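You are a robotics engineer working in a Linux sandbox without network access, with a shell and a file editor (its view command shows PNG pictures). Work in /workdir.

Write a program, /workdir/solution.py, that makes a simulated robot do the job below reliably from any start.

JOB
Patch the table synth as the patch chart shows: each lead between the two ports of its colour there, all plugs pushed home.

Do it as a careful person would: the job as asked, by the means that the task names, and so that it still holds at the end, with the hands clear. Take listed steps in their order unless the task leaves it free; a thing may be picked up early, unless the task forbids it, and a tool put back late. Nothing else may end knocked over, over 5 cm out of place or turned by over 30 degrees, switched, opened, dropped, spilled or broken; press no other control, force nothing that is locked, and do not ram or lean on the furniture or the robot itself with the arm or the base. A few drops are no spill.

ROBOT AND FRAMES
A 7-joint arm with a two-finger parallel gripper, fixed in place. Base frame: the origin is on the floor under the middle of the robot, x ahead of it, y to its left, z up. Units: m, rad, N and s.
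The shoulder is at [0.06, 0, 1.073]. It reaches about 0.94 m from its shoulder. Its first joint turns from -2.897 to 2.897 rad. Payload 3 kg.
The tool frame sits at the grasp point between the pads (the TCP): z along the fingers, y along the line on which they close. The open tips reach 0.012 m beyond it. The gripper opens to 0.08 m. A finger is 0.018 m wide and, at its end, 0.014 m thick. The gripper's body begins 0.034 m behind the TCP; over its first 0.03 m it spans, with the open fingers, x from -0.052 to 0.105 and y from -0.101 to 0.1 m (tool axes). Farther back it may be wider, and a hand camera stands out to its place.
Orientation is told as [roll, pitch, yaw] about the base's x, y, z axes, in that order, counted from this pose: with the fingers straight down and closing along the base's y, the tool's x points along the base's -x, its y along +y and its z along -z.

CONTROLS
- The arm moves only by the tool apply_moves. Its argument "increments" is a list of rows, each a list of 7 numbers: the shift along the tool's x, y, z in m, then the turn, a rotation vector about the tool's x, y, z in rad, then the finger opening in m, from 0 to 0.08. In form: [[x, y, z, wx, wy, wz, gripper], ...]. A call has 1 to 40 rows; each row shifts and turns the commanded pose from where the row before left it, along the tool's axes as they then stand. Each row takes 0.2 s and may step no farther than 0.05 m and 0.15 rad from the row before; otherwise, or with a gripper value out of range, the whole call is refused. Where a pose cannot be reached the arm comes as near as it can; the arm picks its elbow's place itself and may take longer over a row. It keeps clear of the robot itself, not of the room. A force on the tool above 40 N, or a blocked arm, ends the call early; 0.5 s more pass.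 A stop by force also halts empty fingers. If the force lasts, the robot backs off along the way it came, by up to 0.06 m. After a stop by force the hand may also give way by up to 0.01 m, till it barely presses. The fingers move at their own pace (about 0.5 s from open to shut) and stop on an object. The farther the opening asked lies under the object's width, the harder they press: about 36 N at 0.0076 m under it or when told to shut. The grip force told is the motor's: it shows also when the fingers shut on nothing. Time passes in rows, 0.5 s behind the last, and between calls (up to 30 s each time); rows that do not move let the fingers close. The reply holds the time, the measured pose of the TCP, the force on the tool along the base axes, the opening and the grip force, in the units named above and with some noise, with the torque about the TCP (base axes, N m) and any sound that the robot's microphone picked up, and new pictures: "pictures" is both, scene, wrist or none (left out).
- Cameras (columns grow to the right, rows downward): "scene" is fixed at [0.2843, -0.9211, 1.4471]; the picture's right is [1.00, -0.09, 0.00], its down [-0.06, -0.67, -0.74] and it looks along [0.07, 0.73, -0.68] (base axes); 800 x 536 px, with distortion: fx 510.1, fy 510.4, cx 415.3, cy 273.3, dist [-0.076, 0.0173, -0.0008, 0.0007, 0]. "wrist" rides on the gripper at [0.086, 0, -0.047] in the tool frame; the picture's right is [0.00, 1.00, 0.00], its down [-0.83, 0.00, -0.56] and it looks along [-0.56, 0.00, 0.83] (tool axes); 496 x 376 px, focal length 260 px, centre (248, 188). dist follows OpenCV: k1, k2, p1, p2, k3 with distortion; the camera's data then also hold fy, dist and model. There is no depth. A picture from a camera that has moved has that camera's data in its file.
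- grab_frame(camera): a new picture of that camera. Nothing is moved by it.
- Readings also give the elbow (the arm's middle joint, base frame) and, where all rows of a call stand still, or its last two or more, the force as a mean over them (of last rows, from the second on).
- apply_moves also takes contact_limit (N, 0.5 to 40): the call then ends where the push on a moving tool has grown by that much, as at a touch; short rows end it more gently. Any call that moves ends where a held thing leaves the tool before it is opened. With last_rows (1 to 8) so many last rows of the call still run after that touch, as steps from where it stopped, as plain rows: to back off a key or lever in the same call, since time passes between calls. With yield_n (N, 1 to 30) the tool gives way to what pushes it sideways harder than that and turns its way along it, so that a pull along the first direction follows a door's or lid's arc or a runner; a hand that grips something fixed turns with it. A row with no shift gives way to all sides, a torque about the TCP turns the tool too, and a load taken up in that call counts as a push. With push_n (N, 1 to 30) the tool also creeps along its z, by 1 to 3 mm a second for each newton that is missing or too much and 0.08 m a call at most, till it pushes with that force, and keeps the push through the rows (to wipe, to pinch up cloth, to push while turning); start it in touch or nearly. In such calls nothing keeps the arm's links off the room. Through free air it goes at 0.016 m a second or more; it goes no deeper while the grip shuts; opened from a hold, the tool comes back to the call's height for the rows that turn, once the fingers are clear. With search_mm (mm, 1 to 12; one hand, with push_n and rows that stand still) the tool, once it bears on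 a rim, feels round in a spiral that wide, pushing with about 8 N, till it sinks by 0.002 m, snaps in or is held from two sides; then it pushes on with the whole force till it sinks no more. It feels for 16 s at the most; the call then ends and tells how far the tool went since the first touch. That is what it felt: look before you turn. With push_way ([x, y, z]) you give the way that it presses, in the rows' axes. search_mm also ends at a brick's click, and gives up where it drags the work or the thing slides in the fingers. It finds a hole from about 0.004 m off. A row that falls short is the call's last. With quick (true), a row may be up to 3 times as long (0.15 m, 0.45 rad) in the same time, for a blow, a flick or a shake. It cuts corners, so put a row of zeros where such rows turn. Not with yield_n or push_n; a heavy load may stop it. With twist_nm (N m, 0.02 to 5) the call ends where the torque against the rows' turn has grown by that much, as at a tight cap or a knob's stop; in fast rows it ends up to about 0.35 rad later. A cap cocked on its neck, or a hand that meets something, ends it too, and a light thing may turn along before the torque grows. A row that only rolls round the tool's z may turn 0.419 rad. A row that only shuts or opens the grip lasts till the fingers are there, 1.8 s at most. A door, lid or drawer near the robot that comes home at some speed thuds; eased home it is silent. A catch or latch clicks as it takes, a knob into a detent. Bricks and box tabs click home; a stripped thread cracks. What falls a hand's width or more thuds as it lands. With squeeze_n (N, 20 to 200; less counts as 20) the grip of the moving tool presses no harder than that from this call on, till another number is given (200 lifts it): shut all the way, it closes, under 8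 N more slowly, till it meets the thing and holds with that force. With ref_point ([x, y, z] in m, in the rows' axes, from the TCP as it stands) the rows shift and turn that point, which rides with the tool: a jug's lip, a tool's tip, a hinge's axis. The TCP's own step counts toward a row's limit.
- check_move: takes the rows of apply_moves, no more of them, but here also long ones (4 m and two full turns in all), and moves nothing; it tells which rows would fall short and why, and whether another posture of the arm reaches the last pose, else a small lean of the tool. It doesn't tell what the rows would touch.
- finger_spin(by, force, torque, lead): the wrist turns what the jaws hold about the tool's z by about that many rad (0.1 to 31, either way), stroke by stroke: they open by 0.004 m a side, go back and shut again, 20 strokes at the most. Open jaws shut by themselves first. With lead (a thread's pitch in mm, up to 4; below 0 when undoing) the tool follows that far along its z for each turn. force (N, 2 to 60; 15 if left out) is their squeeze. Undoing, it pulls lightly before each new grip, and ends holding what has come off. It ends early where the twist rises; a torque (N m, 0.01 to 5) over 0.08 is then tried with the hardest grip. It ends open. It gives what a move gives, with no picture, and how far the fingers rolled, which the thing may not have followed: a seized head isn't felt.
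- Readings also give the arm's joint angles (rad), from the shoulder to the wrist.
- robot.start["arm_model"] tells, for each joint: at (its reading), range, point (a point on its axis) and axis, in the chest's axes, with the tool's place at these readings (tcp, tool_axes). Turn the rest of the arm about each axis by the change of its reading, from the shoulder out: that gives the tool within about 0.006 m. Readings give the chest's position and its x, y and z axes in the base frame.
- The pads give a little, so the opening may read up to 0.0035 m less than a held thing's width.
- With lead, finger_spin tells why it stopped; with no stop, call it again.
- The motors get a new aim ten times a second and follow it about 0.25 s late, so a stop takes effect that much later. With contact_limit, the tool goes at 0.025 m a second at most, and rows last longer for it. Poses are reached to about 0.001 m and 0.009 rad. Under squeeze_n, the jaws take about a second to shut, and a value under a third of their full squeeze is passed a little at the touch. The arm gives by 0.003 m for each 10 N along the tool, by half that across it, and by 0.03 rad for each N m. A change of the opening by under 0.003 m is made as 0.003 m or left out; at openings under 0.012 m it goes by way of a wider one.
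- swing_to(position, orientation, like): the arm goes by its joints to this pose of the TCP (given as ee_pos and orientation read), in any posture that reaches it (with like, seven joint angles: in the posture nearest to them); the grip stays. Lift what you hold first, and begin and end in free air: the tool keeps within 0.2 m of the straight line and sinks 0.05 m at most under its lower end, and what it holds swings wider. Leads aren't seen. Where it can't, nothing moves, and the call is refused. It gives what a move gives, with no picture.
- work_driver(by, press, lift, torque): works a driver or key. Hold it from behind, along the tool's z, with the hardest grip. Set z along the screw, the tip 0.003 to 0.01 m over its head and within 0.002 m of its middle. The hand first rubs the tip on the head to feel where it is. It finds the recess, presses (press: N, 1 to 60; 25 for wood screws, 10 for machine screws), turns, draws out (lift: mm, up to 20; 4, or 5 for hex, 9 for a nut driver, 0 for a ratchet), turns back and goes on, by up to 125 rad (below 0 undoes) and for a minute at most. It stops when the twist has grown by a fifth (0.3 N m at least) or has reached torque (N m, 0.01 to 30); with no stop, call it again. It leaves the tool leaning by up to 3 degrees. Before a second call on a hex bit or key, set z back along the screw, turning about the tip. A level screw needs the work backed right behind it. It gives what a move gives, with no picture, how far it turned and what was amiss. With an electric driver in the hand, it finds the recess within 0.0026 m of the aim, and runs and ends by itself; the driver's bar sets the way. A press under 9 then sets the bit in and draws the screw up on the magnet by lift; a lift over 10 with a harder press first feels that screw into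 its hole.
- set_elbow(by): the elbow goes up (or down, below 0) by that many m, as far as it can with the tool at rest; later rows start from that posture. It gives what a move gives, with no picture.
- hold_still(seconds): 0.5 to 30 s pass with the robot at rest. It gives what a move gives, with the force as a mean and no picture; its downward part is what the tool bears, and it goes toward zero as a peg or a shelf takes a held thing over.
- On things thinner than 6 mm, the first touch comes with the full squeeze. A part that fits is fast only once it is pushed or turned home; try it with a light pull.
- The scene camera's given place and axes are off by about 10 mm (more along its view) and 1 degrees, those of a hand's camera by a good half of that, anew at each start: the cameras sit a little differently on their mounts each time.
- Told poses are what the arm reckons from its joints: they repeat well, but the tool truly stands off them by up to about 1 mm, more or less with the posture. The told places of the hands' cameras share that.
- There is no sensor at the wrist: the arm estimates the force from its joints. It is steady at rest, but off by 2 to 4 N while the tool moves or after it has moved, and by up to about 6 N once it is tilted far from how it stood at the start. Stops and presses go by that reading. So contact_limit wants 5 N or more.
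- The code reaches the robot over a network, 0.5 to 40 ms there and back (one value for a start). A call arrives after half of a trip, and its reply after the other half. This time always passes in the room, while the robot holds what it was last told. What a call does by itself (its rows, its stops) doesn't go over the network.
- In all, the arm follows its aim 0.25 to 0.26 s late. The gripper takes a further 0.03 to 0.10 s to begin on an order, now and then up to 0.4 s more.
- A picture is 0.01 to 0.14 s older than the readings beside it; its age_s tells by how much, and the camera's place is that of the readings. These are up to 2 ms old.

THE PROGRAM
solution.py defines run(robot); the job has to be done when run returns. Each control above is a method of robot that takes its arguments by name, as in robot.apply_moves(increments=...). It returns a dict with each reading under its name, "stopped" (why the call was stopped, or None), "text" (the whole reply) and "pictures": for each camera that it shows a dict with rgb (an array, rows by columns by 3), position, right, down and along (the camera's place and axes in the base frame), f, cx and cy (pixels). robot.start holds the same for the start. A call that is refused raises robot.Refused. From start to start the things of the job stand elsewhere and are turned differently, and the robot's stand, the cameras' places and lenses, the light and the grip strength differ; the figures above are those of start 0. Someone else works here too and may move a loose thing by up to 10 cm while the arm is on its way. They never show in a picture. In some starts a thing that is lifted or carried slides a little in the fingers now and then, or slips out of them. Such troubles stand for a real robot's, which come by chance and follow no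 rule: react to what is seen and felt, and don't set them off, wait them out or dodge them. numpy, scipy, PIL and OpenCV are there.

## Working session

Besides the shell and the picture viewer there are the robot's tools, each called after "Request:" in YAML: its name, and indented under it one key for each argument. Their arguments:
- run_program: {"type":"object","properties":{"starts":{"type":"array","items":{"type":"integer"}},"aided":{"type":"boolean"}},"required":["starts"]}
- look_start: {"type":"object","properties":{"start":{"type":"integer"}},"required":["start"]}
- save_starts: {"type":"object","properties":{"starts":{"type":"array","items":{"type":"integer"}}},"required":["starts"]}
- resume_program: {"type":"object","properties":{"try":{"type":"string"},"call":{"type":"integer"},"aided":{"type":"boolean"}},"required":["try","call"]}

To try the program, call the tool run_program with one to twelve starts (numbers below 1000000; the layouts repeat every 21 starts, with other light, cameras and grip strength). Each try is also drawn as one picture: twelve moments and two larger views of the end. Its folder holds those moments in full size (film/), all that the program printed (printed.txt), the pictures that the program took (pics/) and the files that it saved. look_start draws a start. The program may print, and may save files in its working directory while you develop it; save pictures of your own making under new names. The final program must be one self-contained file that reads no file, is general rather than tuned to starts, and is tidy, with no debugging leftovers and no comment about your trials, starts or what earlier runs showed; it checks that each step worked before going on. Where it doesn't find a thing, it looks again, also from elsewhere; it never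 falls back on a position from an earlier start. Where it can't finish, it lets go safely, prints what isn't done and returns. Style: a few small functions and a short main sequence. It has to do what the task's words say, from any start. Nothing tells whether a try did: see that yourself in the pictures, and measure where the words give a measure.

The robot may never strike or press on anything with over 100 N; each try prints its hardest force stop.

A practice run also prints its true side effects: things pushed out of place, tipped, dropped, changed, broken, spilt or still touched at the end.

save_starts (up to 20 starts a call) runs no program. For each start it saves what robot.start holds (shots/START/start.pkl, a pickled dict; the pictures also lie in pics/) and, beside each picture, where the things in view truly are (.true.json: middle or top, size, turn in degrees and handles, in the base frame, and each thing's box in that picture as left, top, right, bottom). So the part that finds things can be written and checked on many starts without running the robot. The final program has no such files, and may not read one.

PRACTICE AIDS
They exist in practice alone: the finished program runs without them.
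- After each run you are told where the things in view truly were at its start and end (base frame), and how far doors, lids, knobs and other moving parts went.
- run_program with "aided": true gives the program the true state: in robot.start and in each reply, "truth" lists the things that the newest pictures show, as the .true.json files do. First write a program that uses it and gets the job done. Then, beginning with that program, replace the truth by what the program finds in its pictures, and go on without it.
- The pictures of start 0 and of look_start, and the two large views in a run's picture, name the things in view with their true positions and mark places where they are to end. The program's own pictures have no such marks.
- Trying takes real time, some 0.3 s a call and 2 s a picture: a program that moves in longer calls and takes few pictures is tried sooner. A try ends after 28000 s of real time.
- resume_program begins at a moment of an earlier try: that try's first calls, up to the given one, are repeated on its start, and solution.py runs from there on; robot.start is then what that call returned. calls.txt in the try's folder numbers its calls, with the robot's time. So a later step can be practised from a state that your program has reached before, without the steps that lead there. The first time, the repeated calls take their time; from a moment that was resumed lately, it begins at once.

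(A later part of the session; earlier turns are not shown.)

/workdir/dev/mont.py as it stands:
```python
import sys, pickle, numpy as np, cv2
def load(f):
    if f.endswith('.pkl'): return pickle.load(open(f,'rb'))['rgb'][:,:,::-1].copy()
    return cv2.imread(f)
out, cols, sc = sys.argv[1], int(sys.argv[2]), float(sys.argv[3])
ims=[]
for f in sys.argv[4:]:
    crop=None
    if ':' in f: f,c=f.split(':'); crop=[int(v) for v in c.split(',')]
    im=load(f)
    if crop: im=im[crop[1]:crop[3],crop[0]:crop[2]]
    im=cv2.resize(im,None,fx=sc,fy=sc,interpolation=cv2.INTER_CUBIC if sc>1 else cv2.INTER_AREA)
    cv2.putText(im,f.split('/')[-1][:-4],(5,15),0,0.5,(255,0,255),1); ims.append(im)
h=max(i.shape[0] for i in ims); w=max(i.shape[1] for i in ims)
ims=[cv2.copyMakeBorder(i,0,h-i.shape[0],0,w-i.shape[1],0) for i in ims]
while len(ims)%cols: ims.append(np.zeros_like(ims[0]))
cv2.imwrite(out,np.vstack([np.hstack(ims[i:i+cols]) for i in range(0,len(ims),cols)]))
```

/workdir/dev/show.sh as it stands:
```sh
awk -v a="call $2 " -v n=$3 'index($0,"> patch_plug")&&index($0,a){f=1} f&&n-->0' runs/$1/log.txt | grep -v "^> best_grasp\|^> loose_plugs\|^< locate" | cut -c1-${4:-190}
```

```bash
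cd /workdir && bash dev/show.sh 032_start47 790 70 230; ls runs/032_start47 | tail -20
```

```text
> patch_plug [green] call 790 t 1574.3 q [0.688, 0.496, -0.48, 1.602, 0.637, 1.506, 0.705]
> pick [green] call 790 t 1574.3 q [0.688, 0.496, -0.48, 1.602, 0.637, 1.506, 0.705]
> locate [green] call 790 t 1574.3 q [0.688, 0.496, -0.48, 1.602, 0.637, 1.506, 0.705]
  pic 166_locate
  pic 167_locate
< loose_plugs [[0.9981, [0.4883 0.2769 0.7346 4.1302 0.    ]]] cpu 1.3
< best_grasp [[0.4905 0.2803 0.744  0.1    0.     1.4886], 0.0320, [0.4883 0.2769 0.7346 4.1302 0.    ], [[-0.     -0.      0.0094], [0.9985 0.     0.0545]]] cpu 0.3
  pic 168_pick
  pic 169_pick
< loose_plugs [[0.8878, [0.4915 0.2807 0.7346 4.1475 0.    ]]] cpu 1.8
< best_grasp [[0.4937 0.2841 0.744  0.1    0.     1.5059], 0.0320, [0.4915 0.2807 0.7346 4.1475 0.    ], [[ 0.     -0.      0.0094], [0.9985 0.     0.0545]]] cpu 0.3
> take [[0.4937 0.2841 0.744  0.1    0.     1.5059]] call 800 t 1587.5 q [0.817, 0.379, -0.236, 2.283, 0.281, 0.581, -1.133]
   805 {'contact_limit': 7} [0.4937, 0.2846, 0.746] [0.105, -0.003, 1.506] F [0.7, 0.0, 5.2] 0.0323  None
< pick [[ 0.     -0.      0.0094], [0.9985 0.     0.0545]] cpu 3.9
> stand_up [[ 0.     -0.      0.0094], [0.9985 0.     0.0545]] call 807 t 1601.6 q [0.794, 0.487, -0.199, 2.248, 0.321, 0.511, -1.176]
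   809 {'contact_limit': 8} [0.5434, 0.3278, 0.7918] [0.005, -0.248, -0.675] F [-0.6, 0.9, 0.1] 0.0131  stopped in row 15: the force on the tool changed by as much as was asked; t
! stand_up: something is in the way at the synth's wall
! patch_plug: something is in the way at the synth's wall
green something is in the way at the synth's wall
> recover [green] call 809 t 1612.3 q [1.112, 0.623, -0.464, 2.119, 0.051, 0.407, 1.361]
> put_down [green] call 809 t 1612.3 q [1.112, 0.623, -0.464, 2.119, 0.051, 0.407, 1.361]
  landing (3, 1) [0.4635 0.1621 0.7276]
   812 {'contact_limit': 10, 'squeeze_n': 20} [0.5165, 0.2061, 0.8517] [0.003, 0.288, 0.946] F [-0.8, 6.0, -1.6] 0.0131  stopped in row 12: the force on the tool changed by as much as was asked; t
   814 {'contact_limit': 10, 'squeeze_n': 20} [0.4899, 0.1945, 0.8494] [-0.007, 0.391, 1.492] F [0.5, 3.6, -2.1] 0.0134  stopped in row 10: the force on the tool changed by as much as was asked; t
   816 {'contact_limit': 10, 'squeeze_n': 20} [0.4767, 0.1878, 0.836] [-0.011, 0.431, 1.737] F [0.8, 5.2, -1.4] 0.0131  stopped in row 8: the force on the tool changed by as much as was asked; th
   819 {'contact_limit': 10} [0.4846, 0.1952, 0.8947] [-0.016, 0.403, 1.552] F [-0.1, 4.0, -2.6] 0.0304  stopped in row 13: the force on the tool changed by as much as was asked; t
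   820 {} [0.3222, 0.3936, 0.9746] [-0.016, 0.403, 0.908] F [-1.7, -1.9, -15.2] 0.08  None
  pic 170_recover
> find_synth [] call 821 t 1637.8 q [0.819, 0.129, 0.164, 2.121, -0.007, 1.297, 0.077]
   822 {} [0.3277, 0.3928, 1.1198] [-0.002, -0.005, 0.899] F [-0.2, -0.6, -22.4] 0.08  None
   823 {} [0.5051, 0.0874, 1.1367] [-0.014, 0.508, 0.175] F [1.9, -1.6, -21.7] 0.0797  None
  pic 171_find_synth
159_recover.pkl
160_check_ports.pkl
161_check_ports.pkl
162_find_leads.pkl
163_find_leads.pkl
164_find_leads.pkl
165_find_leads.pkl
166_locate.pkl
167_locate.pkl
168_pick.pkl
169_pick.pkl
170_recover.pkl
171_find_synth.pkl
calls.txt
film
film.png
log.txt
pics
printed.txt
solution.py
```

```bash
cd /workdir && R=runs/032_start47 && python3 dev/mont.py v/a.png 3 1 $R/106*.pkl $R/108*.pkl $R/109*.pkl $R/160*.pkl $R/168*.pkl $R/170*.pkl; sed -n 530,553p $R/calls.txt | cut -c1-200
```

```text
530 1073.5 s apply_moves
531 1075.1 s apply_moves
532 1075.1 s grab_frame
533 1076.5 s apply_moves
534 1076.6 s grab_frame
535 1079.8 s apply_moves
536 1080.5 s apply_moves
537 1081.5 s apply_moves
538 1083.6 s apply_moves
539 1084.5 s apply_moves
540 1086.3 s apply_moves
541 1088.0 s apply_moves
542 1090.1 s apply_moves
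543 1091.8 s apply_moves
544 1094.7 s apply_moves
545 1095.9 s apply_moves
546 1097.2 s apply_moves
547 1098.3 s apply_moves
548 1100.0 s apply_moves
549 1101.1 s apply_moves
550 1102.8 s apply_moves
551 1106.8 s apply_moves
552 1110.7 s apply_moves
553 1110.7 s grab_frame
```

View /workdir/v/a.png

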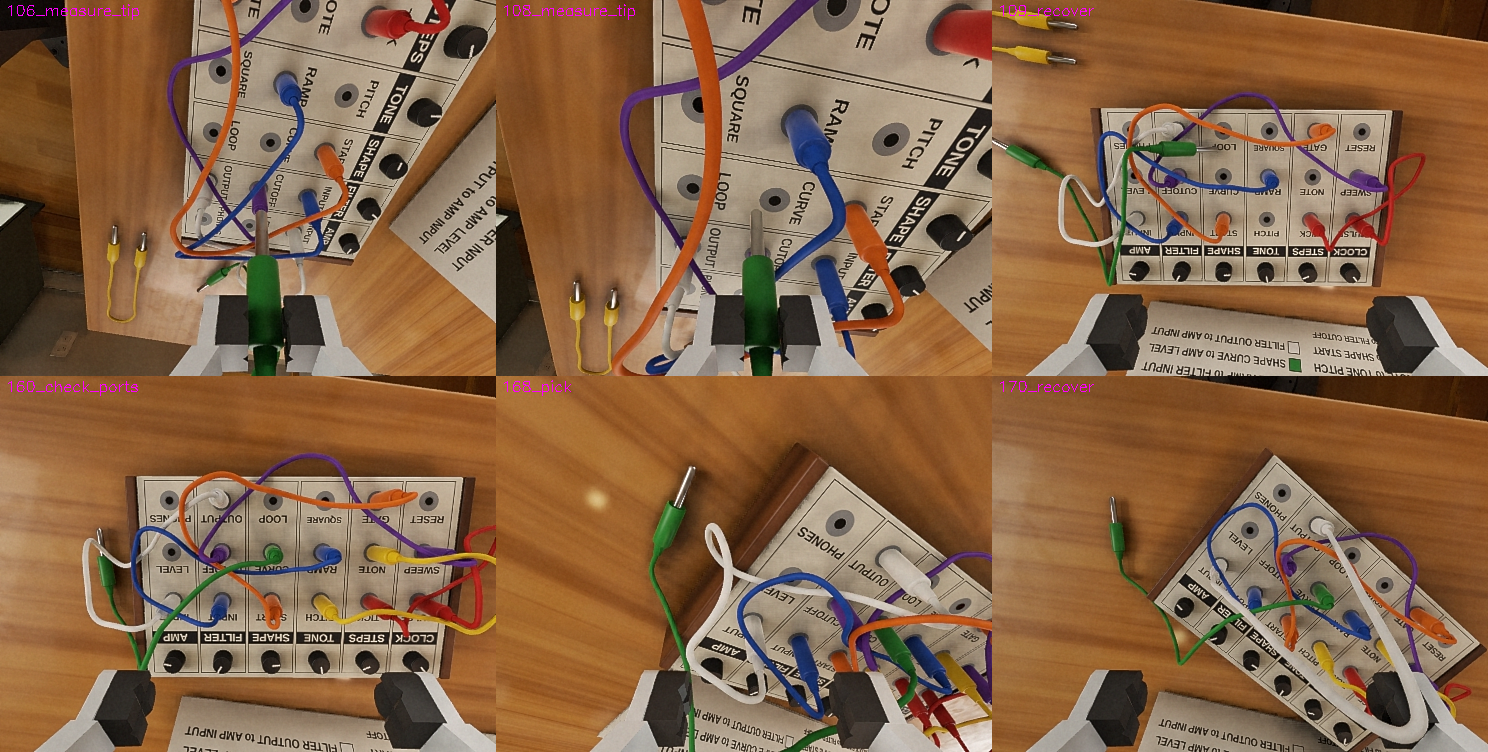

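```bash
cd /workdir && python3 dev/brief.py runs/032_start45 runs/032_start46 runs/032_start79 | cut -c1-220
```

```text
== runs/032_start45

red c21 t52: pic013 MT[1,0] tilt1 pitch-0.01 pP!
red c64 t143: pic020 g(r0.0 p0.00) MT[0,0] tilt2 pitch0.02 prprPP!
purple c111 t229: pic027 g(r0.1 p0.35) MT[0,1] tilt4 pitch-0.03 p STOPppP! STOP
purple c157 t315: SWING pic034 !stand_up: something is in the way at the synth's wall PUT SEARCH
purple c204 t420: pic045 MT[4,1] tilt2 pitch-0.01 pP!
white c243 t496: pic052 MT[4,2] tilt? pitch-0.04 pPP!
white c283 t575: SWING pic059 MT[5,0] tilt? pitch0.00 pP!
yellow c323 t655: pic066 MT[1,1] tilt3 pitch-0.04 ppP!
yellow c366 t735: pic073 MT[2,0] tilt3 pitch-0.01 pp!
blue c408 t814: pic080 MT[4,0] tilt1 pitch0.02 pP!
blue c448 t891: pic087 MT[2,1] tilt3 pitch-0.01 pPP! STOP
orange c489 t964: pic094 g(r0.1 p0.35) MT[3,0] tilt4 pitch-0.01 ppP!
orange c530 t1048: SWING pic101 MT[1,2] tilt3 pitch-0.01 ppP! STOP
green c575 t1134: SWING !best_grasp: there is no room for the fingers SEARCH !locate: no plug lies free PUT SEARCH TOW g(r0.0 p0.00) PUT PUT SEARCH
green c660 t1312: pic137 MT[3,1] tilt? pitch-0.02 pP!
green c707 t1401: pic144 MT[5,1] tilt? pitch-0.02 ppP!
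All plugs are home.
== runs/032_start46

white c21 t50: pic013 MT[4,2] tilt? pitch-0.01 pP!
white c63 t140: pic020 MT[5,0] tilt? pitch-0.01 pp!
purple c102 t217: pic027 MT[4,1] tilt2 pitch-0.00 p!
purple c147 t293: pic034 MT[0,1] tilt3 pitch-0.00 ppPPP!
blue c191 t374: SWING pic041 MT[4,0] tilt1 pitch-0.00 pPP!
blue c236 t463: pic048 MT[2,1] tilt2 pitch0.01 ppP!
red c277 t537: pic055 MT[1,0] tilt2 pitch-0.01 pP!
red c318 t617: pic062 MT[0,0] tilt0 pitch-0.00 pp!
orange c357 t685: pic069 MT[1,2] tilt2 pitch-0.02 ppP!
orange c398 t761: pic076 g(r0.0 p0.00) MT[3,0] tilt5 pitch0.04 prprpPP!
yellow c445 t855: pic083 MT[1,1] tilt1 pitch0.01 pP!
yellow c489 t937: pic090 MT[2,0] tilt1 pitch0.01 ppP! STOP
green c532 t1017: !best_grasp: there is no room for the fingers SEARCH !locate: no plug lies free PUT REFIND
== runs/032_start79

red c21 t52: pic013 MT[1,0] tilt4 pitch-0.01 ppppP!
red c68 t149: pic020 g(r0.0 p0.00) MT[0,0] tilt3 pitch0.01 pPP!
white c110 t228: pic027 MT[4,2] tilt? pitch-0.07 ppP!
white c153 t308: SWING pic034 MT[5,0] tilt? pitch0.02 pP!
purple c192 t385: pic041 g(r0.1 p0.17) MT[4,1] tilt? pitch0.01 pP!
purple c235 t462: pic048 MT[0,1] tilt2 pitch0.02 pP! STOP
blue c275 t536: pic055 MT[4,0] tilt4 pitch-0.01 ppP!
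blue c318 t620: pic062 MT[2,1] tilt2 pitch0.01 pppP! STOP
orange c363 t698: pic069 MT[3,0] tilt2 pitch0.00 ppPPr!
orange c408 t792: pic076 MT[1,2] !measure_tip: a plug does not stand in the fingers PUT SEARCH
orange c463 t916: !best_grasp: there is no room for the fingers SEARCH !locate: no plug lies free PUT SEARCH TOW g(r0.3 p0.00) PUT PUT SEARCH
orange c537 t1087: pic113 g(r-0.1 p0.00) MT[1,2] tilt? pitch-0.01 pp STOPr STOPp STOPr STOPpP!
green c581 t1165: SWING pic120 MT[5,1] tilt? pitch-0.03 prprP prprprprprPP!
green c648 t1292: pic127 MT[3,1] tilt? pitch0.01 ppP!
yellow c690 t1369: pic134 g(r0.1 p0.00) !take: something lies in the fingers' way PUT SEARCH TOW g(r0.3 p0.00) !tow: the fingers missed a cord PUT SEARCH
yellow c749 t1468: pic155 g(r0.1 p0.00) !take: something lies in the fingers' way PUT REFIND SEARCH TOW g(r0.0 p0.00) PUT PUT SEARCH
yellow c832 t1623: pic180 !take: something lies in the fingers' way PUT SEARCH TOW g(r0.0 p0.00) PUT PUT SEARCH
yellow c906 t1755: pic201 g(r0.1 p0.35) MT[1,1] tilt6 pitch-0.03 pp!
yellow c950 t1840: pic208 g(r0.0 p-0.17) flip MT[2,0] tilt2 pitch0.01 pPP!
All plugs are home.
```

```bash
cd /workdir && R=runs/032_start47 && ls $R | head -14 | tr '\n' ' '; python3 dev/mont.py v/a.png 3 1 $R/007*.pkl $R/009*.pkl $R/060*.pkl $R/067*.pkl $R/069*.pkl $R/102*.pkl
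```

```text
001_find_synth.pkl 002_find_synth.pkl 003_find_synth.pkl 004_find_synth.pkl 005_read_chart.pkl 006_read_chart.pkl 007_find_leads.pkl 008_find_leads.pkl 009_find_leads.pkl 010_find_leads.pkl 011_locate.pkl 012_locate.pkl 013_pick.pkl 014_pick.pkl 
```

View /workdir/v/a.png

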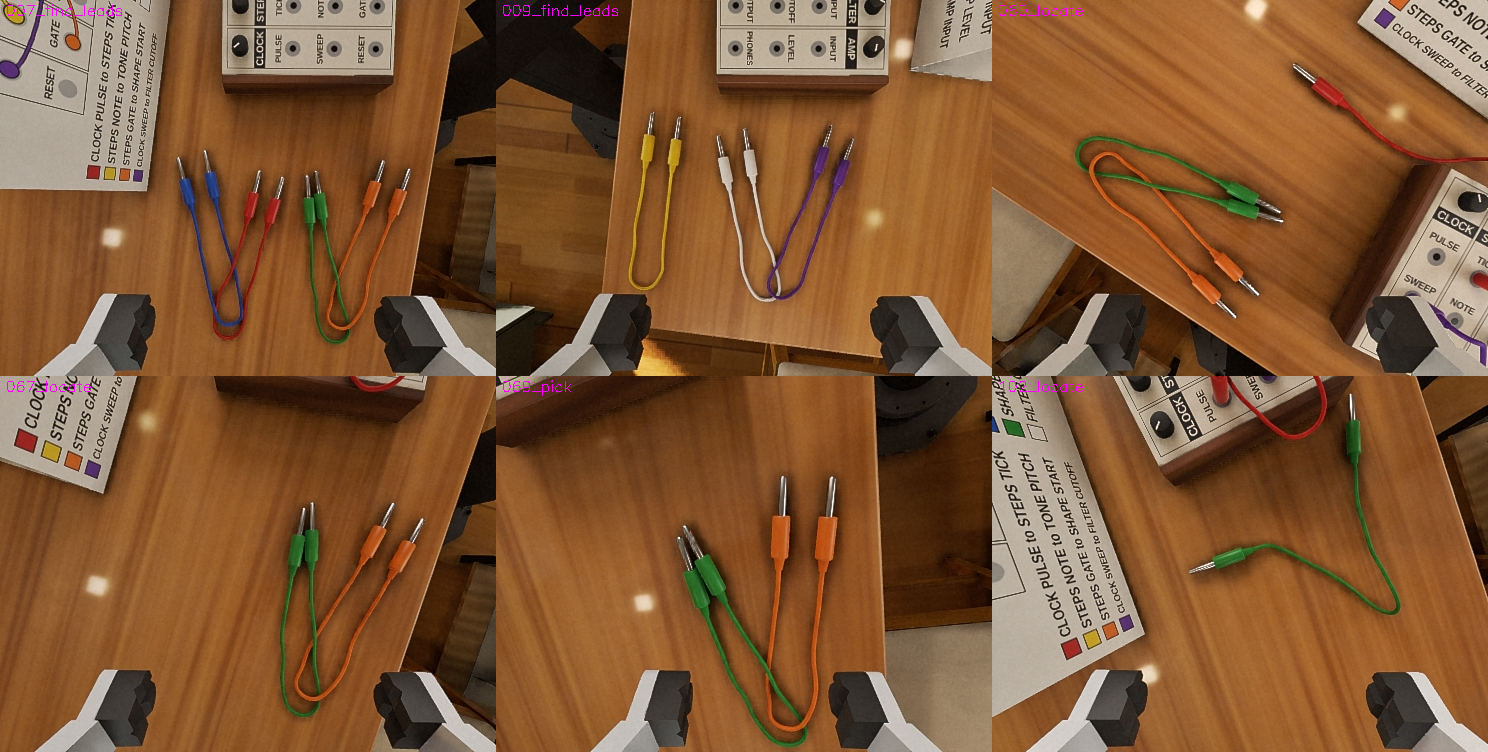

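```bash
cd /workdir && bash dev/show.sh 032_start45 111 75 200 | grep -v "pic \|loose_plugs"
```

```text
> patch_plug [purple] call 111 t 229.0 q [0.185, -0.112, -0.454, 2.819, -0.229, 0.419, 1.508]
> pick [purple] call 111 t 229.0 q [0.185, -0.112, -0.454, 2.819, -0.229, 0.419, 1.508]
> locate [purple] call 111 t 229.0 q [0.185, -0.112, -0.454, 2.819, -0.229, 0.419, 1.508]
< best_grasp [[ 0.4762 -0.5053  0.7473  0.1     0.35   -1.65  ], 0.0230, [ 0.4765 -0.5013  0.7361  1.4916  0.    ], [[-0.0038 -0.      0.0105], [ 0.9399 -0.      0.3414]]] cpu 0.4
< best_grasp [[ 0.4762 -0.5067  0.7473  0.1     0.35   -1.6637], 0.0230, [ 0.4765 -0.5027  0.7361  1.4779  0.    ], [[-0.0038 -0.      0.0105], [ 0.9399 -0.      0.3414]]] cpu 0.3
> take [[ 0.4762 -0.5067  0.7473  0.1     0.35   -1.6637]] call 121 t 241.5 q [-0.466, 0.869, -0.625, 1.546, 0.826, 1.227, 0.262]
< pick [[-0.0038 -0.      0.0105], [ 0.9399 -0.      0.3414]] cpu 4.8
> stand_up [[-0.0038 -0.      0.0105], [ 0.9399 -0.      0.3414]] call 128 t 255.2 q [-0.487, 0.946, -0.599, 1.52, 0.873, 1.185, 0.251]
< stand_up [-0.0059  0.      0.0615] cpu 0.1
> lay_out [purple] call 133 t 270.2 q [0.065, 0.51, -0.77, 2.176, 0.579, 0.675, 0.445]
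  landing (0, 1) [0.4976 0.1248 0.7291]
< lay_out [0, 1] cpu 0.1
> measure_tip [[0, 1], [-0.0059  0.      0.0615], 1.0520] call 137 t 288.3 q [0.55, -0.524, -0.906, 2.889, -0.661, 0.703, -0.805]
   truth in hand purple plug [-0.0072  0.0005  0.0284] 3
   141 {'contact_limit': 6} [0.3829, -0.0979, 0.8388] [0.0, -0.002, 1.053] F [-0.1, 0.9, 0.2] 0.0125  stopped in row 5: the force on the tool changed by as much as was asked; th
   truth in hand purple plug [-0.0073  0.0005  0.0284] 4
   truth in hand purple plug [-0.0073  0.0002  0.0283] 4
< find_pin [0.9456, 0.0001, 0.0685] cpu 0.0
< measure_tip [-0.0042  0.0001  0.0647] cpu 0.4
> enter [[0, 1], [-0.0042  0.0001  0.0647], 1.0520, -0.0260] call 146 t 299.9 q [0.763, -0.185, -1.199, 2.923, -0.565, 0.339, -0.942]
   150 {'contact_limit': 6} [0.3734, -0.093, 0.8262] [0.007, -0.033, 1.059] F [-2.6, -2.9, 6.5] 0.0129  stopped in row 7: the force on the tool changed by as much as was asked; th
< enter True cpu 0.0
> push_home [[0, 1], [-0.0042  0.0001  0.0647]] call 150 t 304.5 q [1.075, -0.106, -1.482, 2.936, -0.323, 0.23, -1.15]
   151 {'push_n': 14.0, 'yield_n': 3} [0.3736, -0.0939, 0.8245] [0.019, -0.042, 1.068] F [-6.4, 3.8, 8.3] 0.0129  stopped in row 3: the force on the tool passed its limit at 44 N (the readi
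   152 {'push_n': 14.0, 'yield_n': 3} [0.3707, -0.094, 0.8204] [0.004, -0.047, 1.065] F [0.1, 1.4, 2.5] 0.0129  None
   153 {'push_n': 21.5, 'yield_n': 3} [0.371, -0.0944, 0.8106] [-0.002, -0.049, 1.065] F [-1.2, -1.0, 17.0] 0.0129  None
   154 {'push_n': 29.0, 'yield_n': 3} [0.3712, -0.0945, 0.8064] [0.0, -0.054, 1.067] F [-3.8, 2.7, 6.5] 0.0129 snap stopped in row 5: the force on the tool passed its limit at 48 N (the readi
   155 {} [0.3712, -0.0945, 0.8064] [0.0, -0.054, 1.067] F [-4.6, 2.5, 5.9] 0.0129  None
> patch_plug [purple] call 157 t 315.0 q [0.468, -0.424, -0.955, 2.934, -0.592, 0.536, -0.986]
  reach 159 swing_to [-0.297, -0.442, 0.003, 2.183, -0.003, 1.4, -0.777] N
> pick [purple] call 159 t 320.5 q [-0.297, -0.442, 0.003, 2.183, -0.003, 1.4, -0.777]
> locate [purple] call 159 t 320.5 q [-0.297, -0.442, 0.003, 2.183, -0.003, 1.4, -0.777]
< best_grasp [[ 0.5047  0.0912  0.745   0.      0.35   -1.4253], 0.0320, [0.5061 0.0949 0.7361 1.2163 0.    ], [[-0.003   0.      0.0083], [0.9394 0.     0.3429]]] cpu 0.2
< best_grasp [[ 0.5045  0.0895  0.745   0.      0.35   -1.4341], 0.0320, [0.5059 0.0932 0.7361 1.2075 0.    ], [[-0.003   0.      0.0083], [0.9394 0.     0.3429]]] cpu 0.2
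> take [[ 0.5045  0.0895  0.745   0.      0.35   -1.4341]] call 169 t 340.4 q [-0.382, 0.279, 0.517, 2.517, 0.518, 0.442, 1.072]
< pick [[-0.003   0.      0.0083], [0.9394 0.     0.3429]] cpu 2.0
> stand_up [[-0.003   0.      0.0083], [0.9394 0.     0.3429]] call 175 t 352.3 q [-0.365, 0.405, 0.496, 2.499, 0.525, 0.332, 1.031]
   177 {'contact_limit': 8} [0.4879, 0.0063, 0.8055] [0.0, -0.047, 1.585] F [-0.8, 0.4, -0.2] 0.0129  stopped in row 14: the force on the tool changed by as much as was asked; t
! stand_up: something is in the way at the synth's wall
! patch_plug: something is in the way at the synth's wall
purple something is in the way at the synth's wall
> recover [purple] call 177 t 364.0 q [-0.295, 0.255, 0.271, 2.621, -0.077, 0.276, -1.543]
> put_down [purple] call 177 t 364.0 q [-0.295, 0.255, 0.271, 2.621, -0.077, 0.276, -1.543]
  landing (0, 1) [0.4533 0.1454 0.7291]
> check_ports [] call 192 t 395.1 q [-0.351, -0.127, -0.119, 2.426, -0.209, 1.208, -0.365]
> find_leads [[orange, yellow, green, blue, purple, white]] call 196 t 398.4 q [-0.393, -0.346, -0.086, 2.749, -0.157, 0.925, -0.372]
```

```bash
cd /workdir && grep -l "ports are not where" runs/*/log.txt; grep -c "in the way at the synth" runs/0[23]*/log.txt | grep -v ":0"; cat runs/032_start45/printed.txt | head; grep "passed its limit" runs/032_start45/log.txt | cut -c1-250
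```

```text
runs/024_start66/log.txt
runs/025_start44/log.txt
runs/030_start60/log.txt
runs/024_start66/log.txt:21
runs/032_start45/log.txt:3
runs/032_start47/log.txt:3
   151 {'push_n': 14.0, 'yield_n': 3} [0.3736, -0.0939, 0.8245] [0.019, -0.042, 1.068] F [-6.4, 3.8, 8.3] 0.0129  stopped in row 3: the force on the tool passed its limit at 44 N (the readi
   154 {'push_n': 29.0, 'yield_n': 3} [0.3712, -0.0945, 0.8064] [0.0, -0.054, 1.067] F [-3.8, 2.7, 6.5] 0.0129 snap stopped in row 5: the force on the tool passed its limit at 48 N (the readi
   486 {'push_n': 29.0, 'yield_n': 3} [0.3766, -0.1757, 0.8067] [-0.007, -0.031, -1.56] F [-1.0, -0.2, 2.2] 0.0129 snap stopped in row 5: the force on the tool passed its limit at 67 N (the readi
   572 {'push_n': 29.0, 'yield_n': 3} [0.3279, -0.1289, 0.8027] [0.003, -0.021, -1.565] F [-4.4, 3.4, 7.1] 0.0129 snap stopped in row 5: the force on the tool passed its limit at 45 N (the readi
```

```bash
cd /workdir && grep -h "passed its limit" runs/02[7-9]*/log.txt runs/03*/log.txt | grep -o "push_n': [0-9.]*.*limit at [0-9]* N" | sed 's/, .yield.*\] F/ F/; s/stopped.*limit at//' | sort -k7 -n | tail -40; grep -B6 "limit at 67" runs/032_start45/log.txt | cut -c1-200; cat dev/mkres.py dev/b3.py; cat dev/t7.py
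```

```text
push_n': 28.0} [0.341, 0.1697, 0.8227] [0.038, -0.04, 2.452] F [-2.5, 3.5, -4.5] 0.0127   53 N
push_n': 28.0} [0.3405, 0.1695, 0.8236] [0.023, -0.026, 2.403] F [-2.7, 0.6, -0.8] 0.0124   44 N
push_n': 19.0 F [-3.3, -0.7, 4.1] 0.0124   49 N
push_n': 27.4 F [-2.5, -3.2, 6.0] 0.0124   49 N
push_n': 29.0 F [1.4, -0.2, 5.4] 0.0126 snap  40 N
push_n': 29.0 F [-0.8, 0.1, 3.3] 0.0127 snap  40 N
push_n': 29.0 F [-2.8, -0.1, 2.2] 0.0127 snap  40 N
push_n': 29 F [-0.3, -0.4, 2.5] 0.0128   85 N
push_n': 14.0 F [-6.4, 3.8, 8.3] 0.0129   44 N
push_n': 29 F [-2.0, 2.1, 0.6] 0.0129 snap  40 N
push_n': 29.0 F [-1.0, -0.2, 2.2] 0.0129 snap  67 N
push_n': 29.0 F [-3.8, 2.7, 6.5] 0.0129 snap  48 N
push_n': 29.0 F [-4.4, 3.4, 7.1] 0.0129 snap  45 N
push_n': 29 F [-1.8, -0.4, -0.3] 0.0135 snap  40 N
push_n': 29.0 F [-1.2, -1.3, 3.6] 0.0137 snap  40 N
> enter [[2, 1], [-0.0052 -0.0004  0.063 ], -1.5570, -0.0112] call 481 t 952.1 q [-0.037, 0.002, -0.475, 2.843, 0.002, 0.297, 1.038]
   483 {'contact_limit': 6} [0.3766, -0.177, 0.8246] [0.0, -0.014, -1.56] F [-1.3, -1.1, -1.8] 0.0129  stopped in row 7: the force on the tool changed by as much as was asked; th
< enter True cpu 0.0
> push_home [[2, 1], [-0.0052 -0.0004  0.063 ]] call 483 t 955.0 q [-0.033, 0.065, -0.45, 2.84, 0.068, 0.237, 1.011]
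   484 {'push_n': 14.0, 'yield_n': 3} [0.377, -0.1765, 0.8192] [-0.007, -0.018, -1.56] F [-2.0, 2.6, 11.3] 0.0129  None
   485 {'push_n': 29.0, 'yield_n': 3} [0.3768, -0.1755, 0.8123] [-0.009, -0.03, -1.562] F [-2.7, -0.5, 16.6] 0.0129  None
   486 {'push_n': 29.0, 'yield_n': 3} [0.3766, -0.1757, 0.8067] [-0.007, -0.031, -1.56] F [-1.0, -0.2, 2.2] 0.0129 snap stopped in row 5: the force on the tool passed its limit at 67 N (the readi
# mkres.py PKL BODYFILE -> dev/xr.py : restores the job's state from a picture's record and runs body(job)
import sys,pickle,numpy as np
p=pickle.load(open(sys.argv[1],'rb')); T=lambda a: 'np.array(%r)'%np.asarray(a).tolist()
open('dev/xr.py','w').write(f'''

def run(robot):
    job = Job(robot)
    job.panel = level({T(p['panel'][0])}, {float(p['panel'][1])!r}); job.chart = Frame({T(p['chart'][0])}, {T(p['chart'][1])})
    job.white = {T(p['white'])}; job.seated = dict.fromkeys({list(p['seated'])!r}, True); job.arm.mount = {T(p['mount'])}
    job.patch = {{'red':[(0,0),(1,0)],'yellow':[(1,1),(2,0)],'orange':[(1,2),(3,0)],'purple':[(0,1),(4,1)],'blue':[(2,1),(4,0)],'green':[(3,1),(5,1)],'white':[(4,2),(5,0)]}}
    job.loose = {{c: [] for c in job.patch}}; job.lanes = np.array([[-0.08, 0.25, 0], [0.17, 0.25, 0], [-0.08, -0.25, 0], [0.17, -0.25, 0]])
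    body(job)

'''+open(sys.argv[2]).read())
def body(job):
    arm = job.arm; arm.opening = SHUT; _S['colour'] = 'green'
    port, tip, yaw, expected = (5, 1), np.array([-0.0042, 0, 0.0615]), -1.325, np.array([-0.0059, 0, 0.0593])
    def twist(force, n):
        base = arm.pose.copy(); held = tool(base).into(job.hole(port))
        poses = [placing(held, job.hole(port), base[5] + a, base[4], base[3]) for a in [0.26, -0.26] * n + [0]]
        way = -np.sign(force) * UP @ tool(base).axes
        arm.send(arm.rows(poses, 0.01, 0.14), push_n=abs(force), push_way=way.tolist())
        L('twist', force, 'depth', job.depth(tip), arm.reading['moment'])
    arm.look()
    twist(28, 2); twist(28, 2); arm.ease(); arm.look()
    arm.press(-10); L('depth', job.depth(tip))
    for k in range(4):
        twist(-10, 2); arm.look()
        if job.depth(tip) < 0.012: break
import sys,glob,pickle,time; sys.path.insert(0,'/workdir')
from sol import *
np.set_printoptions(precision=3,suppress=True,linewidth=200)
class R:
    start=pickle.load(open('shots/0/start.pkl','rb'))
    def check_move(s,**k): return {}
PATCH={'red':[(0,0),(1,0)],'yellow':[(1,1),(2,0)],'orange':[(1,2),(3,0)],'purple':[(0,1),(4,1)],'blue':[(2,1),(4,0)],'green':[(3,1),(5,1)],'white':[(4,2),(5,0)]}
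def load(*files):
    j=Job(R()); ps=[pickle.load(open(f,'rb')) for f in files]
    p=ps[-1]; j.panel=level(*p['panel']); j.chart=Frame(*p['chart']); j.white=p['white']; j.patch=PATCH; j.seated=list(p['seated']); j.arm.pose=p['pose']; j.arm.mount=p['mount']
    return j,[View(p,p['mount']) for p in ps],ps
if __name__=='__main__':
  for d in sys.argv[1:]:
    j,V,ps=load(*sorted(glob.glob(d+'/*find_leads.pkl'))[:4]); it=iter([V[:2],V[2:]])
    j.survey=lambda *a: next(it)
    t=time.time(); j.find_leads(j.patch); print(d,round(time.time()-t,1),{c:len(v) for c,v in j.loose.items()})
    j.lanes = j.panel.into([plug[:3] for plugs in j.loose.values() for plug in plugs])
    left=list(PATCH)
    while left:
        t=time.time(); c=j.next_lead(left); t=time.time()-t; sd=j.side_of(j.loose[c][0]); r=j.landing(c,PATCH[c],sd)
        print(' ',c,round(r[0],3),r[1],j.panel.into(r[2])[:2],round(t,1),end=';'); left.remove(c); j.loose[c]=[]
    print()
```

```bash
cd /workdir && bash dev/show.sh 032_start79 408 140 200 | grep -v "loose_plugs\|find_leads\|check_ports"
```

```text
> patch_plug [orange] call 408 t 792.1 q [0.887, 0.054, -0.475, 2.615, 0.052, 0.482, 0.855]
> pick [orange] call 408 t 792.1 q [0.887, 0.054, -0.475, 2.615, 0.052, 0.482, 0.855]
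> locate [orange] call 408 t 792.1 q [0.887, 0.054, -0.475, 2.615, 0.052, 0.482, 0.855]
  pic 074_locate
  pic 075_locate
< best_grasp [[0.6611 0.0506 0.7505 0.     0.17   2.6721], 0.0230, [ 0.6646  0.0488  0.7421  5.8137 -0.1449], [[-0.0013  0.      0.0077], [ 0.9508 -0.      0.3097]]] cpu 0.3
  pic 076_pick
  pic 077_pick
< best_grasp [[0.6576 0.0501 0.7465 0.     0.35   2.6351], 0.0230, [0.6623 0.0504 0.7376 5.7767 0.    ], [[-0.003   0.      0.0083], [0.9394 0.     0.3429]]] cpu 0.3
> take [[0.6576 0.0501 0.7465 0.     0.35   2.6351]] call 418 t 806.0 q [0.386, 0.511, -0.281, 2.121, 0.101, 0.389, -2.613]
< pick [[-0.003   0.      0.0083], [0.9394 0.     0.3429]] cpu 2.6
> stand_up [[-0.003   0.      0.0083], [0.9394 0.     0.3429]] call 425 t 819.8 q [0.541, 0.641, -0.407, 2.192, 0.072, 0.087, -2.471]
< stand_up [-0.0059  0.      0.0593] cpu 0.2
> measure_tip [[1, 2], [-0.0059  0.      0.0593], -0.8190] call 434 t 843.2 q [1.152, 0.623, -0.946, 2.157, 0.775, 0.75, 0.503]
  pic 078_measure_tip
   truth in hand orange plug [0.0285 0.0001 0.0089] 90
! measure_tip: a plug does not stand in the fingers
! patch_plug: a plug does not stand in the fingers
orange a plug does not stand in the fingers
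> recover [orange] call 438 t 853.0 q [0.763, -0.007, -0.187, 2.986, -0.012, 0.166, 1.403]
> put_down [orange] call 438 t 853.0 q [0.763, -0.007, -0.187, 2.986, -0.012, 0.166, 1.403]
  landing (3, 0) [0.4323 0.4115 0.7306]
  pic 079_recover
> patch_plug [orange] call 463 t 916.0 q [0.264, 0.71, -0.592, 1.285, 0.648, 1.749, 0.471]
> pick [orange] call 463 t 916.0 q [0.264, 0.71, -0.592, 1.285, 0.648, 1.749, 0.471]
> locate [orange] call 463 t 916.0 q [0.264, 0.71, -0.592, 1.285, 0.648, 1.749, 0.471]
  pic 086_locate
  pic 087_locate
! best_grasp: there is no room for the fingers
  pic 092_locate
  pic 093_locate
! best_grasp: there is no room for the fingers
! locate: no plug lies free
! pick: no plug lies free
! patch_plug: no plug lies free
orange no plug lies free
> recover [orange] call 479 t 949.7 q [0.901, 0.478, -0.408, 1.78, 0.716, 1.276, 0.806]
> put_down [orange] call 479 t 949.7 q [0.901, 0.478, -0.408, 1.78, 0.716, 1.276, 0.806]
  pic 094_recover
> tow [orange] call 495 t 984.8 q [0.309, 0.74, -0.67, 1.272, 0.689, 1.777, 0.447]
  pic 101_tow
  pic 102_tow
  pic 103_tow
< best_grasp [[0.4841 0.318  0.7612 0.3    0.     1.8698], 0.0140, 0.1300] cpu 0.5
> take [[0.4841 0.318  0.7612 0.3    0.     1.8698], 0.0050] call 502 t 998.0 q [1.021, 0.086, -0.288, 2.224, -0.166, 0.838, -1.478]
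> put_down [orange, 0.1300] call 507 t 1013.1 q [0.871, 0.646, -0.246, 2.025, 0.36, 0.803, -1.506]
  landing (3, 0) [0.3554 0.3858 0.7306]
> recover [orange] call 521 t 1054.9 q [1.052, 0.12, -0.208, 2.503, 0.052, 0.52, -1.061]
> put_down [orange] call 521 t 1054.9 q [1.052, 0.12, -0.208, 2.503, 0.052, 0.52, -1.061]
  pic 104_recover
> patch_plug [orange] call 537 t 1086.8 q [0.267, 0.724, -0.604, 1.269, 0.653, 1.765, 0.466]
> pick [orange] call 537 t 1086.8 q [0.267, 0.724, -0.604, 1.269, 0.653, 1.765, 0.466]
> locate [orange] call 537 t 1086.8 q [0.267, 0.724, -0.604, 1.269, 0.653, 1.765, 0.466]
  pic 111_locate
  pic 112_locate
```

```bash
cd /workdir && grep -B8 -A4 "limit at 85" runs/*/log.txt | cut -c1-220; grep -h "hardest\|Hardest" runs/*/printed.txt | head -3;  grep -o "limit at [0-9]* N" runs/0[123]*/log.txt | awk '{print $3, $1}' | sort -n | tail -14
```

```text
runs/024_start66/log.txt-  pic 226_pick
runs/024_start66/log.txt-  pic 227_pick
runs/024_start66/log.txt-> loose_plugs [orange, [V, V]] call 1179 t 2497.4 q [1.894, 0.171, -1.508, 2.892, 0.319, 0.326, 0.494]
runs/024_start66/log.txt-< loose_plugs [[0.9371, [0.3756 0.08   0.7363 2.7826 0.    ]], [0.8081, [0.4763 0.1085 0.7363 0.7909 0.    ]]] cpu 1.2
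runs/024_start66/log.txt-> best_grasp [<generator object plug_grasps at 0x7f3b4dc50e00>, [V, V], 0.1300] call 1179 t 2497.4 q [1.894, 0.171, -1.508, 2.892, 0.319, 0.326, 0.494]
runs/024_start66/log.txt-< best_grasp [[ 0.3821  0.0775  0.7453 -0.1     0.     -0.359 ], 0.0230, [0.3756 0.08   0.7363 2.7826 0.    ], [[0.     0.     0.0089], [ 1. -0.  0.]]] cpu 0.3
runs/024_start66/log.txt-> take [[ 0.3821  0.0775  0.7453 -0.1     0.     -0.359 ]] call 1180 t 2497.4 q [1.894, 0.171, -1.508, 2.892, 0.319, 0.326, 0.494]
runs/024_start66/log.txt-   1181 {} [0.3831, 0.0771, 0.7865] [-0.1, -0.009, -0.384] F [-0.9, -0.6, 3.4] 0.0347  stopped in row 3: the force on the tool passed its limit at 375 N (the read
runs/024_start66/log.txt:   1182 {} [0.3826, 0.0775, 0.7867] [-0.094, -0.002, -0.38] F [1.1, -0.3, -1.8] 0.0314  stopped in row 2: the force on the tool passed its limit at 85 N (the readi
runs/024_start66/log.txt-   1183 {} [0.3822, 0.0777, 0.7866] [-0.1, -0.007, -0.38] F [0.7, 0.1, -1.3] 0.0257  stopped in row 2: the force on the tool passed its limit at 54 N (the readi
runs/024_start66/log.txt-   1184 {} [0.3828, 0.0774, 0.7865] [-0.103, -0.007, -0.378] F [0.6, -0.4, -0.7] 0.029  stopped in row 1: the force on the tool passed its limit at 54 N (the readi
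runs/024_start66/log.txt-! take: the arm falls short of a pose
runs/024_start66/log.txt-! pick: the arm falls short of a pose
--
runs/027_start58/log.txt-< enter True cpu 0.1
runs/027_start58/log.txt-> push_home [[1, 2], [0.0026 0.0001 0.0563]] call 553 t 1041.0 q [1.951, -0.293, -1.723, 2.937, -0.724, 0.206, -0.85]
runs/027_start58/log.txt-   554 {'push_n': 14, 'yield_n': 3} [0.3347, 0.1694, 0.8249] [-0.002, -0.153, 1.786] F [-0.7, 4.1, 9.8] 0.013  None
runs/027_start58/log.txt-   555 {'push_n': 14} [0.3339, 0.1742, 0.8213] [0.0, -0.072, 1.78] F [-2.2, 3.9, 8.9] 0.013  None
runs/027_start58/log.txt-   556 {'push_n': 14, 'yield_n': 3} [0.3337, 0.1759, 0.8189] [-0.002, -0.07, 1.78] F [-1.8, 5.0, 11.2] 0.013  None
runs/027_start58/log.txt-   557 {'push_n': 14, 'yield_n': 3} [0.3329, 0.1772, 0.8159] [-0.004, -0.066, 1.78] F [-2.8, 4.8, 10.0] 0.013  None
runs/027_start58/log.txt-   558 {'push_n': 14, 'yield_n': 3} [0.3325, 0.1781, 0.8119] [-0.005, -0.066, 1.782] F [-0.5, 4.7, 9.2] 0.0129  None
runs/027_start58/log.txt-   559 {'push_n': 29, 'yield_n': 3} [0.3321, 0.1791, 0.7957] [-0.005, -0.065, 1.782] F [-0.2, 3.1, 4.0] 0.0129  None
runs/027_start58/log.txt:   560 {'push_n': 29, 'yield_n': 3} [0.3326, 0.1795, 0.7869] [0.0, -0.061, 1.784] F [-0.3, -0.4, 2.5] 0.0128  stopped in row 5: the force on the tool passed its limit at 85 N (the readi
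runs/027_start58/log.txt-> pull_out [[1, 2], [0.0026 0.0001 0.0563]] call 561 t 1052.4 q [2.726, -0.283, -2.44, 2.845, -0.997, 0.141, -0.525]
runs/027_start58/log.txt-   562 {'push_n': 14, 'yield_n': 3} [0.3327, 0.1798, 0.8034] [0.002, -0.061, 1.782] F [0.1, 0.0, -2.2] 0.0128  None
runs/027_start58/log.txt-   563 {'push_n': 14, 'yield_n': 3} [0.3326, 0.1793, 0.8144] [0.002, -0.061, 1.782] F [0.9, -0.3, -1.9] 0.0128  None
runs/027_start58/log.txt-   564 {'push_n': 18, 'yield_n': 3} [0.3326, 0.1795, 0.8307] [0.002, -0.063, 1.782] F [-0.4, 0.0, -2.8] 0.0128  None
stops so far: 1, the hardest at 98 N
55 runs/019_start5/log.txt:limit
55 runs/019_start5/log.txt:limit
58 runs/019_start5/log.txt:limit
64 runs/020_start5/log.txt:limit
64 runs/020_start5/log.txt:limit
65 runs/019_start5/log.txt:limit
67 runs/032_start45/log.txt:limit
68 runs/019_start5/log.txt:limit
68 runs/024_start66/log.txt:limit
82 runs/024_start66/log.txt:limit
85 runs/024_start66/log.txt:limit
85 runs/027_start58/log.txt:limit
197 runs/025_start48/log.txt:limit
375 runs/024_start66/log.txt:limit
```

```bash
cd /workdir && bash dev/show.sh 032_start79 537 50 200 | grep -v "loose_plugs\|find_leads\|check_ports" | tail -32; R=runs/032_start79; python3 dev/mont.py v/a.png 3 1 $R/076*.pkl $R/078*.pkl $R/086*.pkl $R/117*.pkl $R/135*.pkl $R/156*.pkl $R/181*.pkl $R/145*.pkl $R/201*.pkl
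```

```text
< best_grasp [[ 0.3809  0.3894  0.7466 -0.1     0.     -0.4243], 0.0230, [0.3773 0.3911 0.7376 2.7173 0.    ], [[0.     0.     0.0089], [ 1.  0. -0.]]] cpu 0.4
> take [[ 0.3809  0.3894  0.7466 -0.1     0.     -0.4243]] call 547 t 1101.4 q [1.299, 0.375, -0.389, 2.302, 0.22, 0.6, 1.194]
< pick [[0.     0.     0.0089], [ 1.  0. -0.]] cpu 3.3
> stand_up [[0.     0.     0.0089], [ 1.  0. -0.]] call 553 t 1114.2 q [1.246, 0.475, -0.326, 2.288, 0.26, 0.515, 1.136]
< stand_up [-0.0059  0.      0.0599] cpu 0.2
> measure_tip [[1, 2], [-0.0059  0.      0.0599], 2.3230] call 558 t 1134.7 q [1.52, 0.267, -0.672, 2.457, 0.351, 0.496, -1.768]
  pic 115_measure_tip
   562 {'contact_limit': 6} [0.3475, 0.1769, 0.8432] [0.004, 0.006, 2.323] F [-0.4, 1.3, 1.5] 0.0124  stopped in row 4: the force on the tool changed by as much as was asked; th
  pic 116_measure_tip
  pic 117_measure_tip
< find_pin [1.0850, 0.0004, 0.0698] cpu 0.0
< measure_tip [-0.0055  0.0003  0.0676] cpu 0.4
> enter [[1, 2], [-0.0055  0.0003  0.0676], 2.3230, -0.0065] call 567 t 1148.0 q [1.377, -0.164, -0.949, 2.937, -0.41, 0.33, -1.497]
   571 {'contact_limit': 6} [0.3389, 0.1695, 0.8308] [0.002, -0.004, 2.323] F [-2.1, 0.6, -1.2] 0.0124  stopped in row 7: the force on the tool changed by as much as was asked; th
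< enter True cpu 0.0
> push_home [[1, 2], [-0.0055  0.0003  0.0676]] call 571 t 1152.7 q [1.518, -0.077, -1.051, 2.943, -0.264, 0.248, -1.599]
   572 {'push_n': 14.0, 'yield_n': 3} [0.339, 0.1692, 0.8259] [0.0, -0.007, 2.325] F [-2.1, -0.2, 8.4] 0.0124  None
   573 {'push_n': 27.4, 'yield_n': 3} [0.3398, 0.169, 0.824] [0.011, -0.018, 2.325] F [-2.5, -3.2, 6.0] 0.0124  stopped in row 3: the force on the tool passed its limit at 49 N (the readi
> twist [[1, 2], 28] call 573 t 1155.2 q [1.621, -0.019, -1.091, 2.936, -0.01, 0.229, -1.784]
   574 {'push_n': 28.0} [0.3405, 0.1695, 0.8236] [0.023, -0.026, 2.403] F [-2.7, 0.6, -0.8] 0.0124  stopped in row 2: the force on the tool passed its limit at 44 N (the readi
   575 {'push_n': 19.0, 'yield_n': 3} [0.3409, 0.1689, 0.8235] [0.026, -0.036, 2.407] F [-3.3, -0.7, 4.1] 0.0124  stopped in row 2: the force on the tool passed its limit at 49 N (the readi
> twist [[1, 2], 28] call 575 t 1156.9 q [1.655, -0.01, -1.114, 2.92, 0.072, 0.264, -1.936]
   576 {'push_n': 28.0} [0.341, 0.1697, 0.8227] [0.038, -0.04, 2.452] F [-2.5, 3.5, -4.5] 0.0127  stopped in row 2: the force on the tool passed its limit at 53 N (the readi
   577 {'push_n': 19.0, 'yield_n': 3} [0.3409, 0.1689, 0.814] [0.028, -0.047, 2.45] F [-2.3, 1.2, 17.2] 0.0127  None
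   578 {'push_n': 29.0, 'yield_n': 3} [0.3407, 0.1688, 0.8064] [0.025, -0.051, 2.45] F [-5.0, 1.2, 26.0] 0.0127 snap None
   579 {} [0.3406, 0.1688, 0.8065] [0.026, -0.045, 2.452] F [-1.1, 1.9, 5.8] 0.0127  None
> patch_plug [green] call 581 t 1165.3 q [1.333, -0.389, -0.944, 2.901, -0.532, 0.593, -1.555]
  reach 583 swing_to [0.543, -0.445, 0.0, 2.187, -0.005, 1.395, -0.775] N
> pick [green] call 583 t 1171.1 q [0.543, -0.445, 0.0, 2.187, -0.005, 1.395, -0.775]
> locate [green] call 583 t 1171.1 q [0.543, -0.445, 0.0, 2.187, -0.005, 1.395, -0.775]
  pic 118_locate
  pic 119_locate
```

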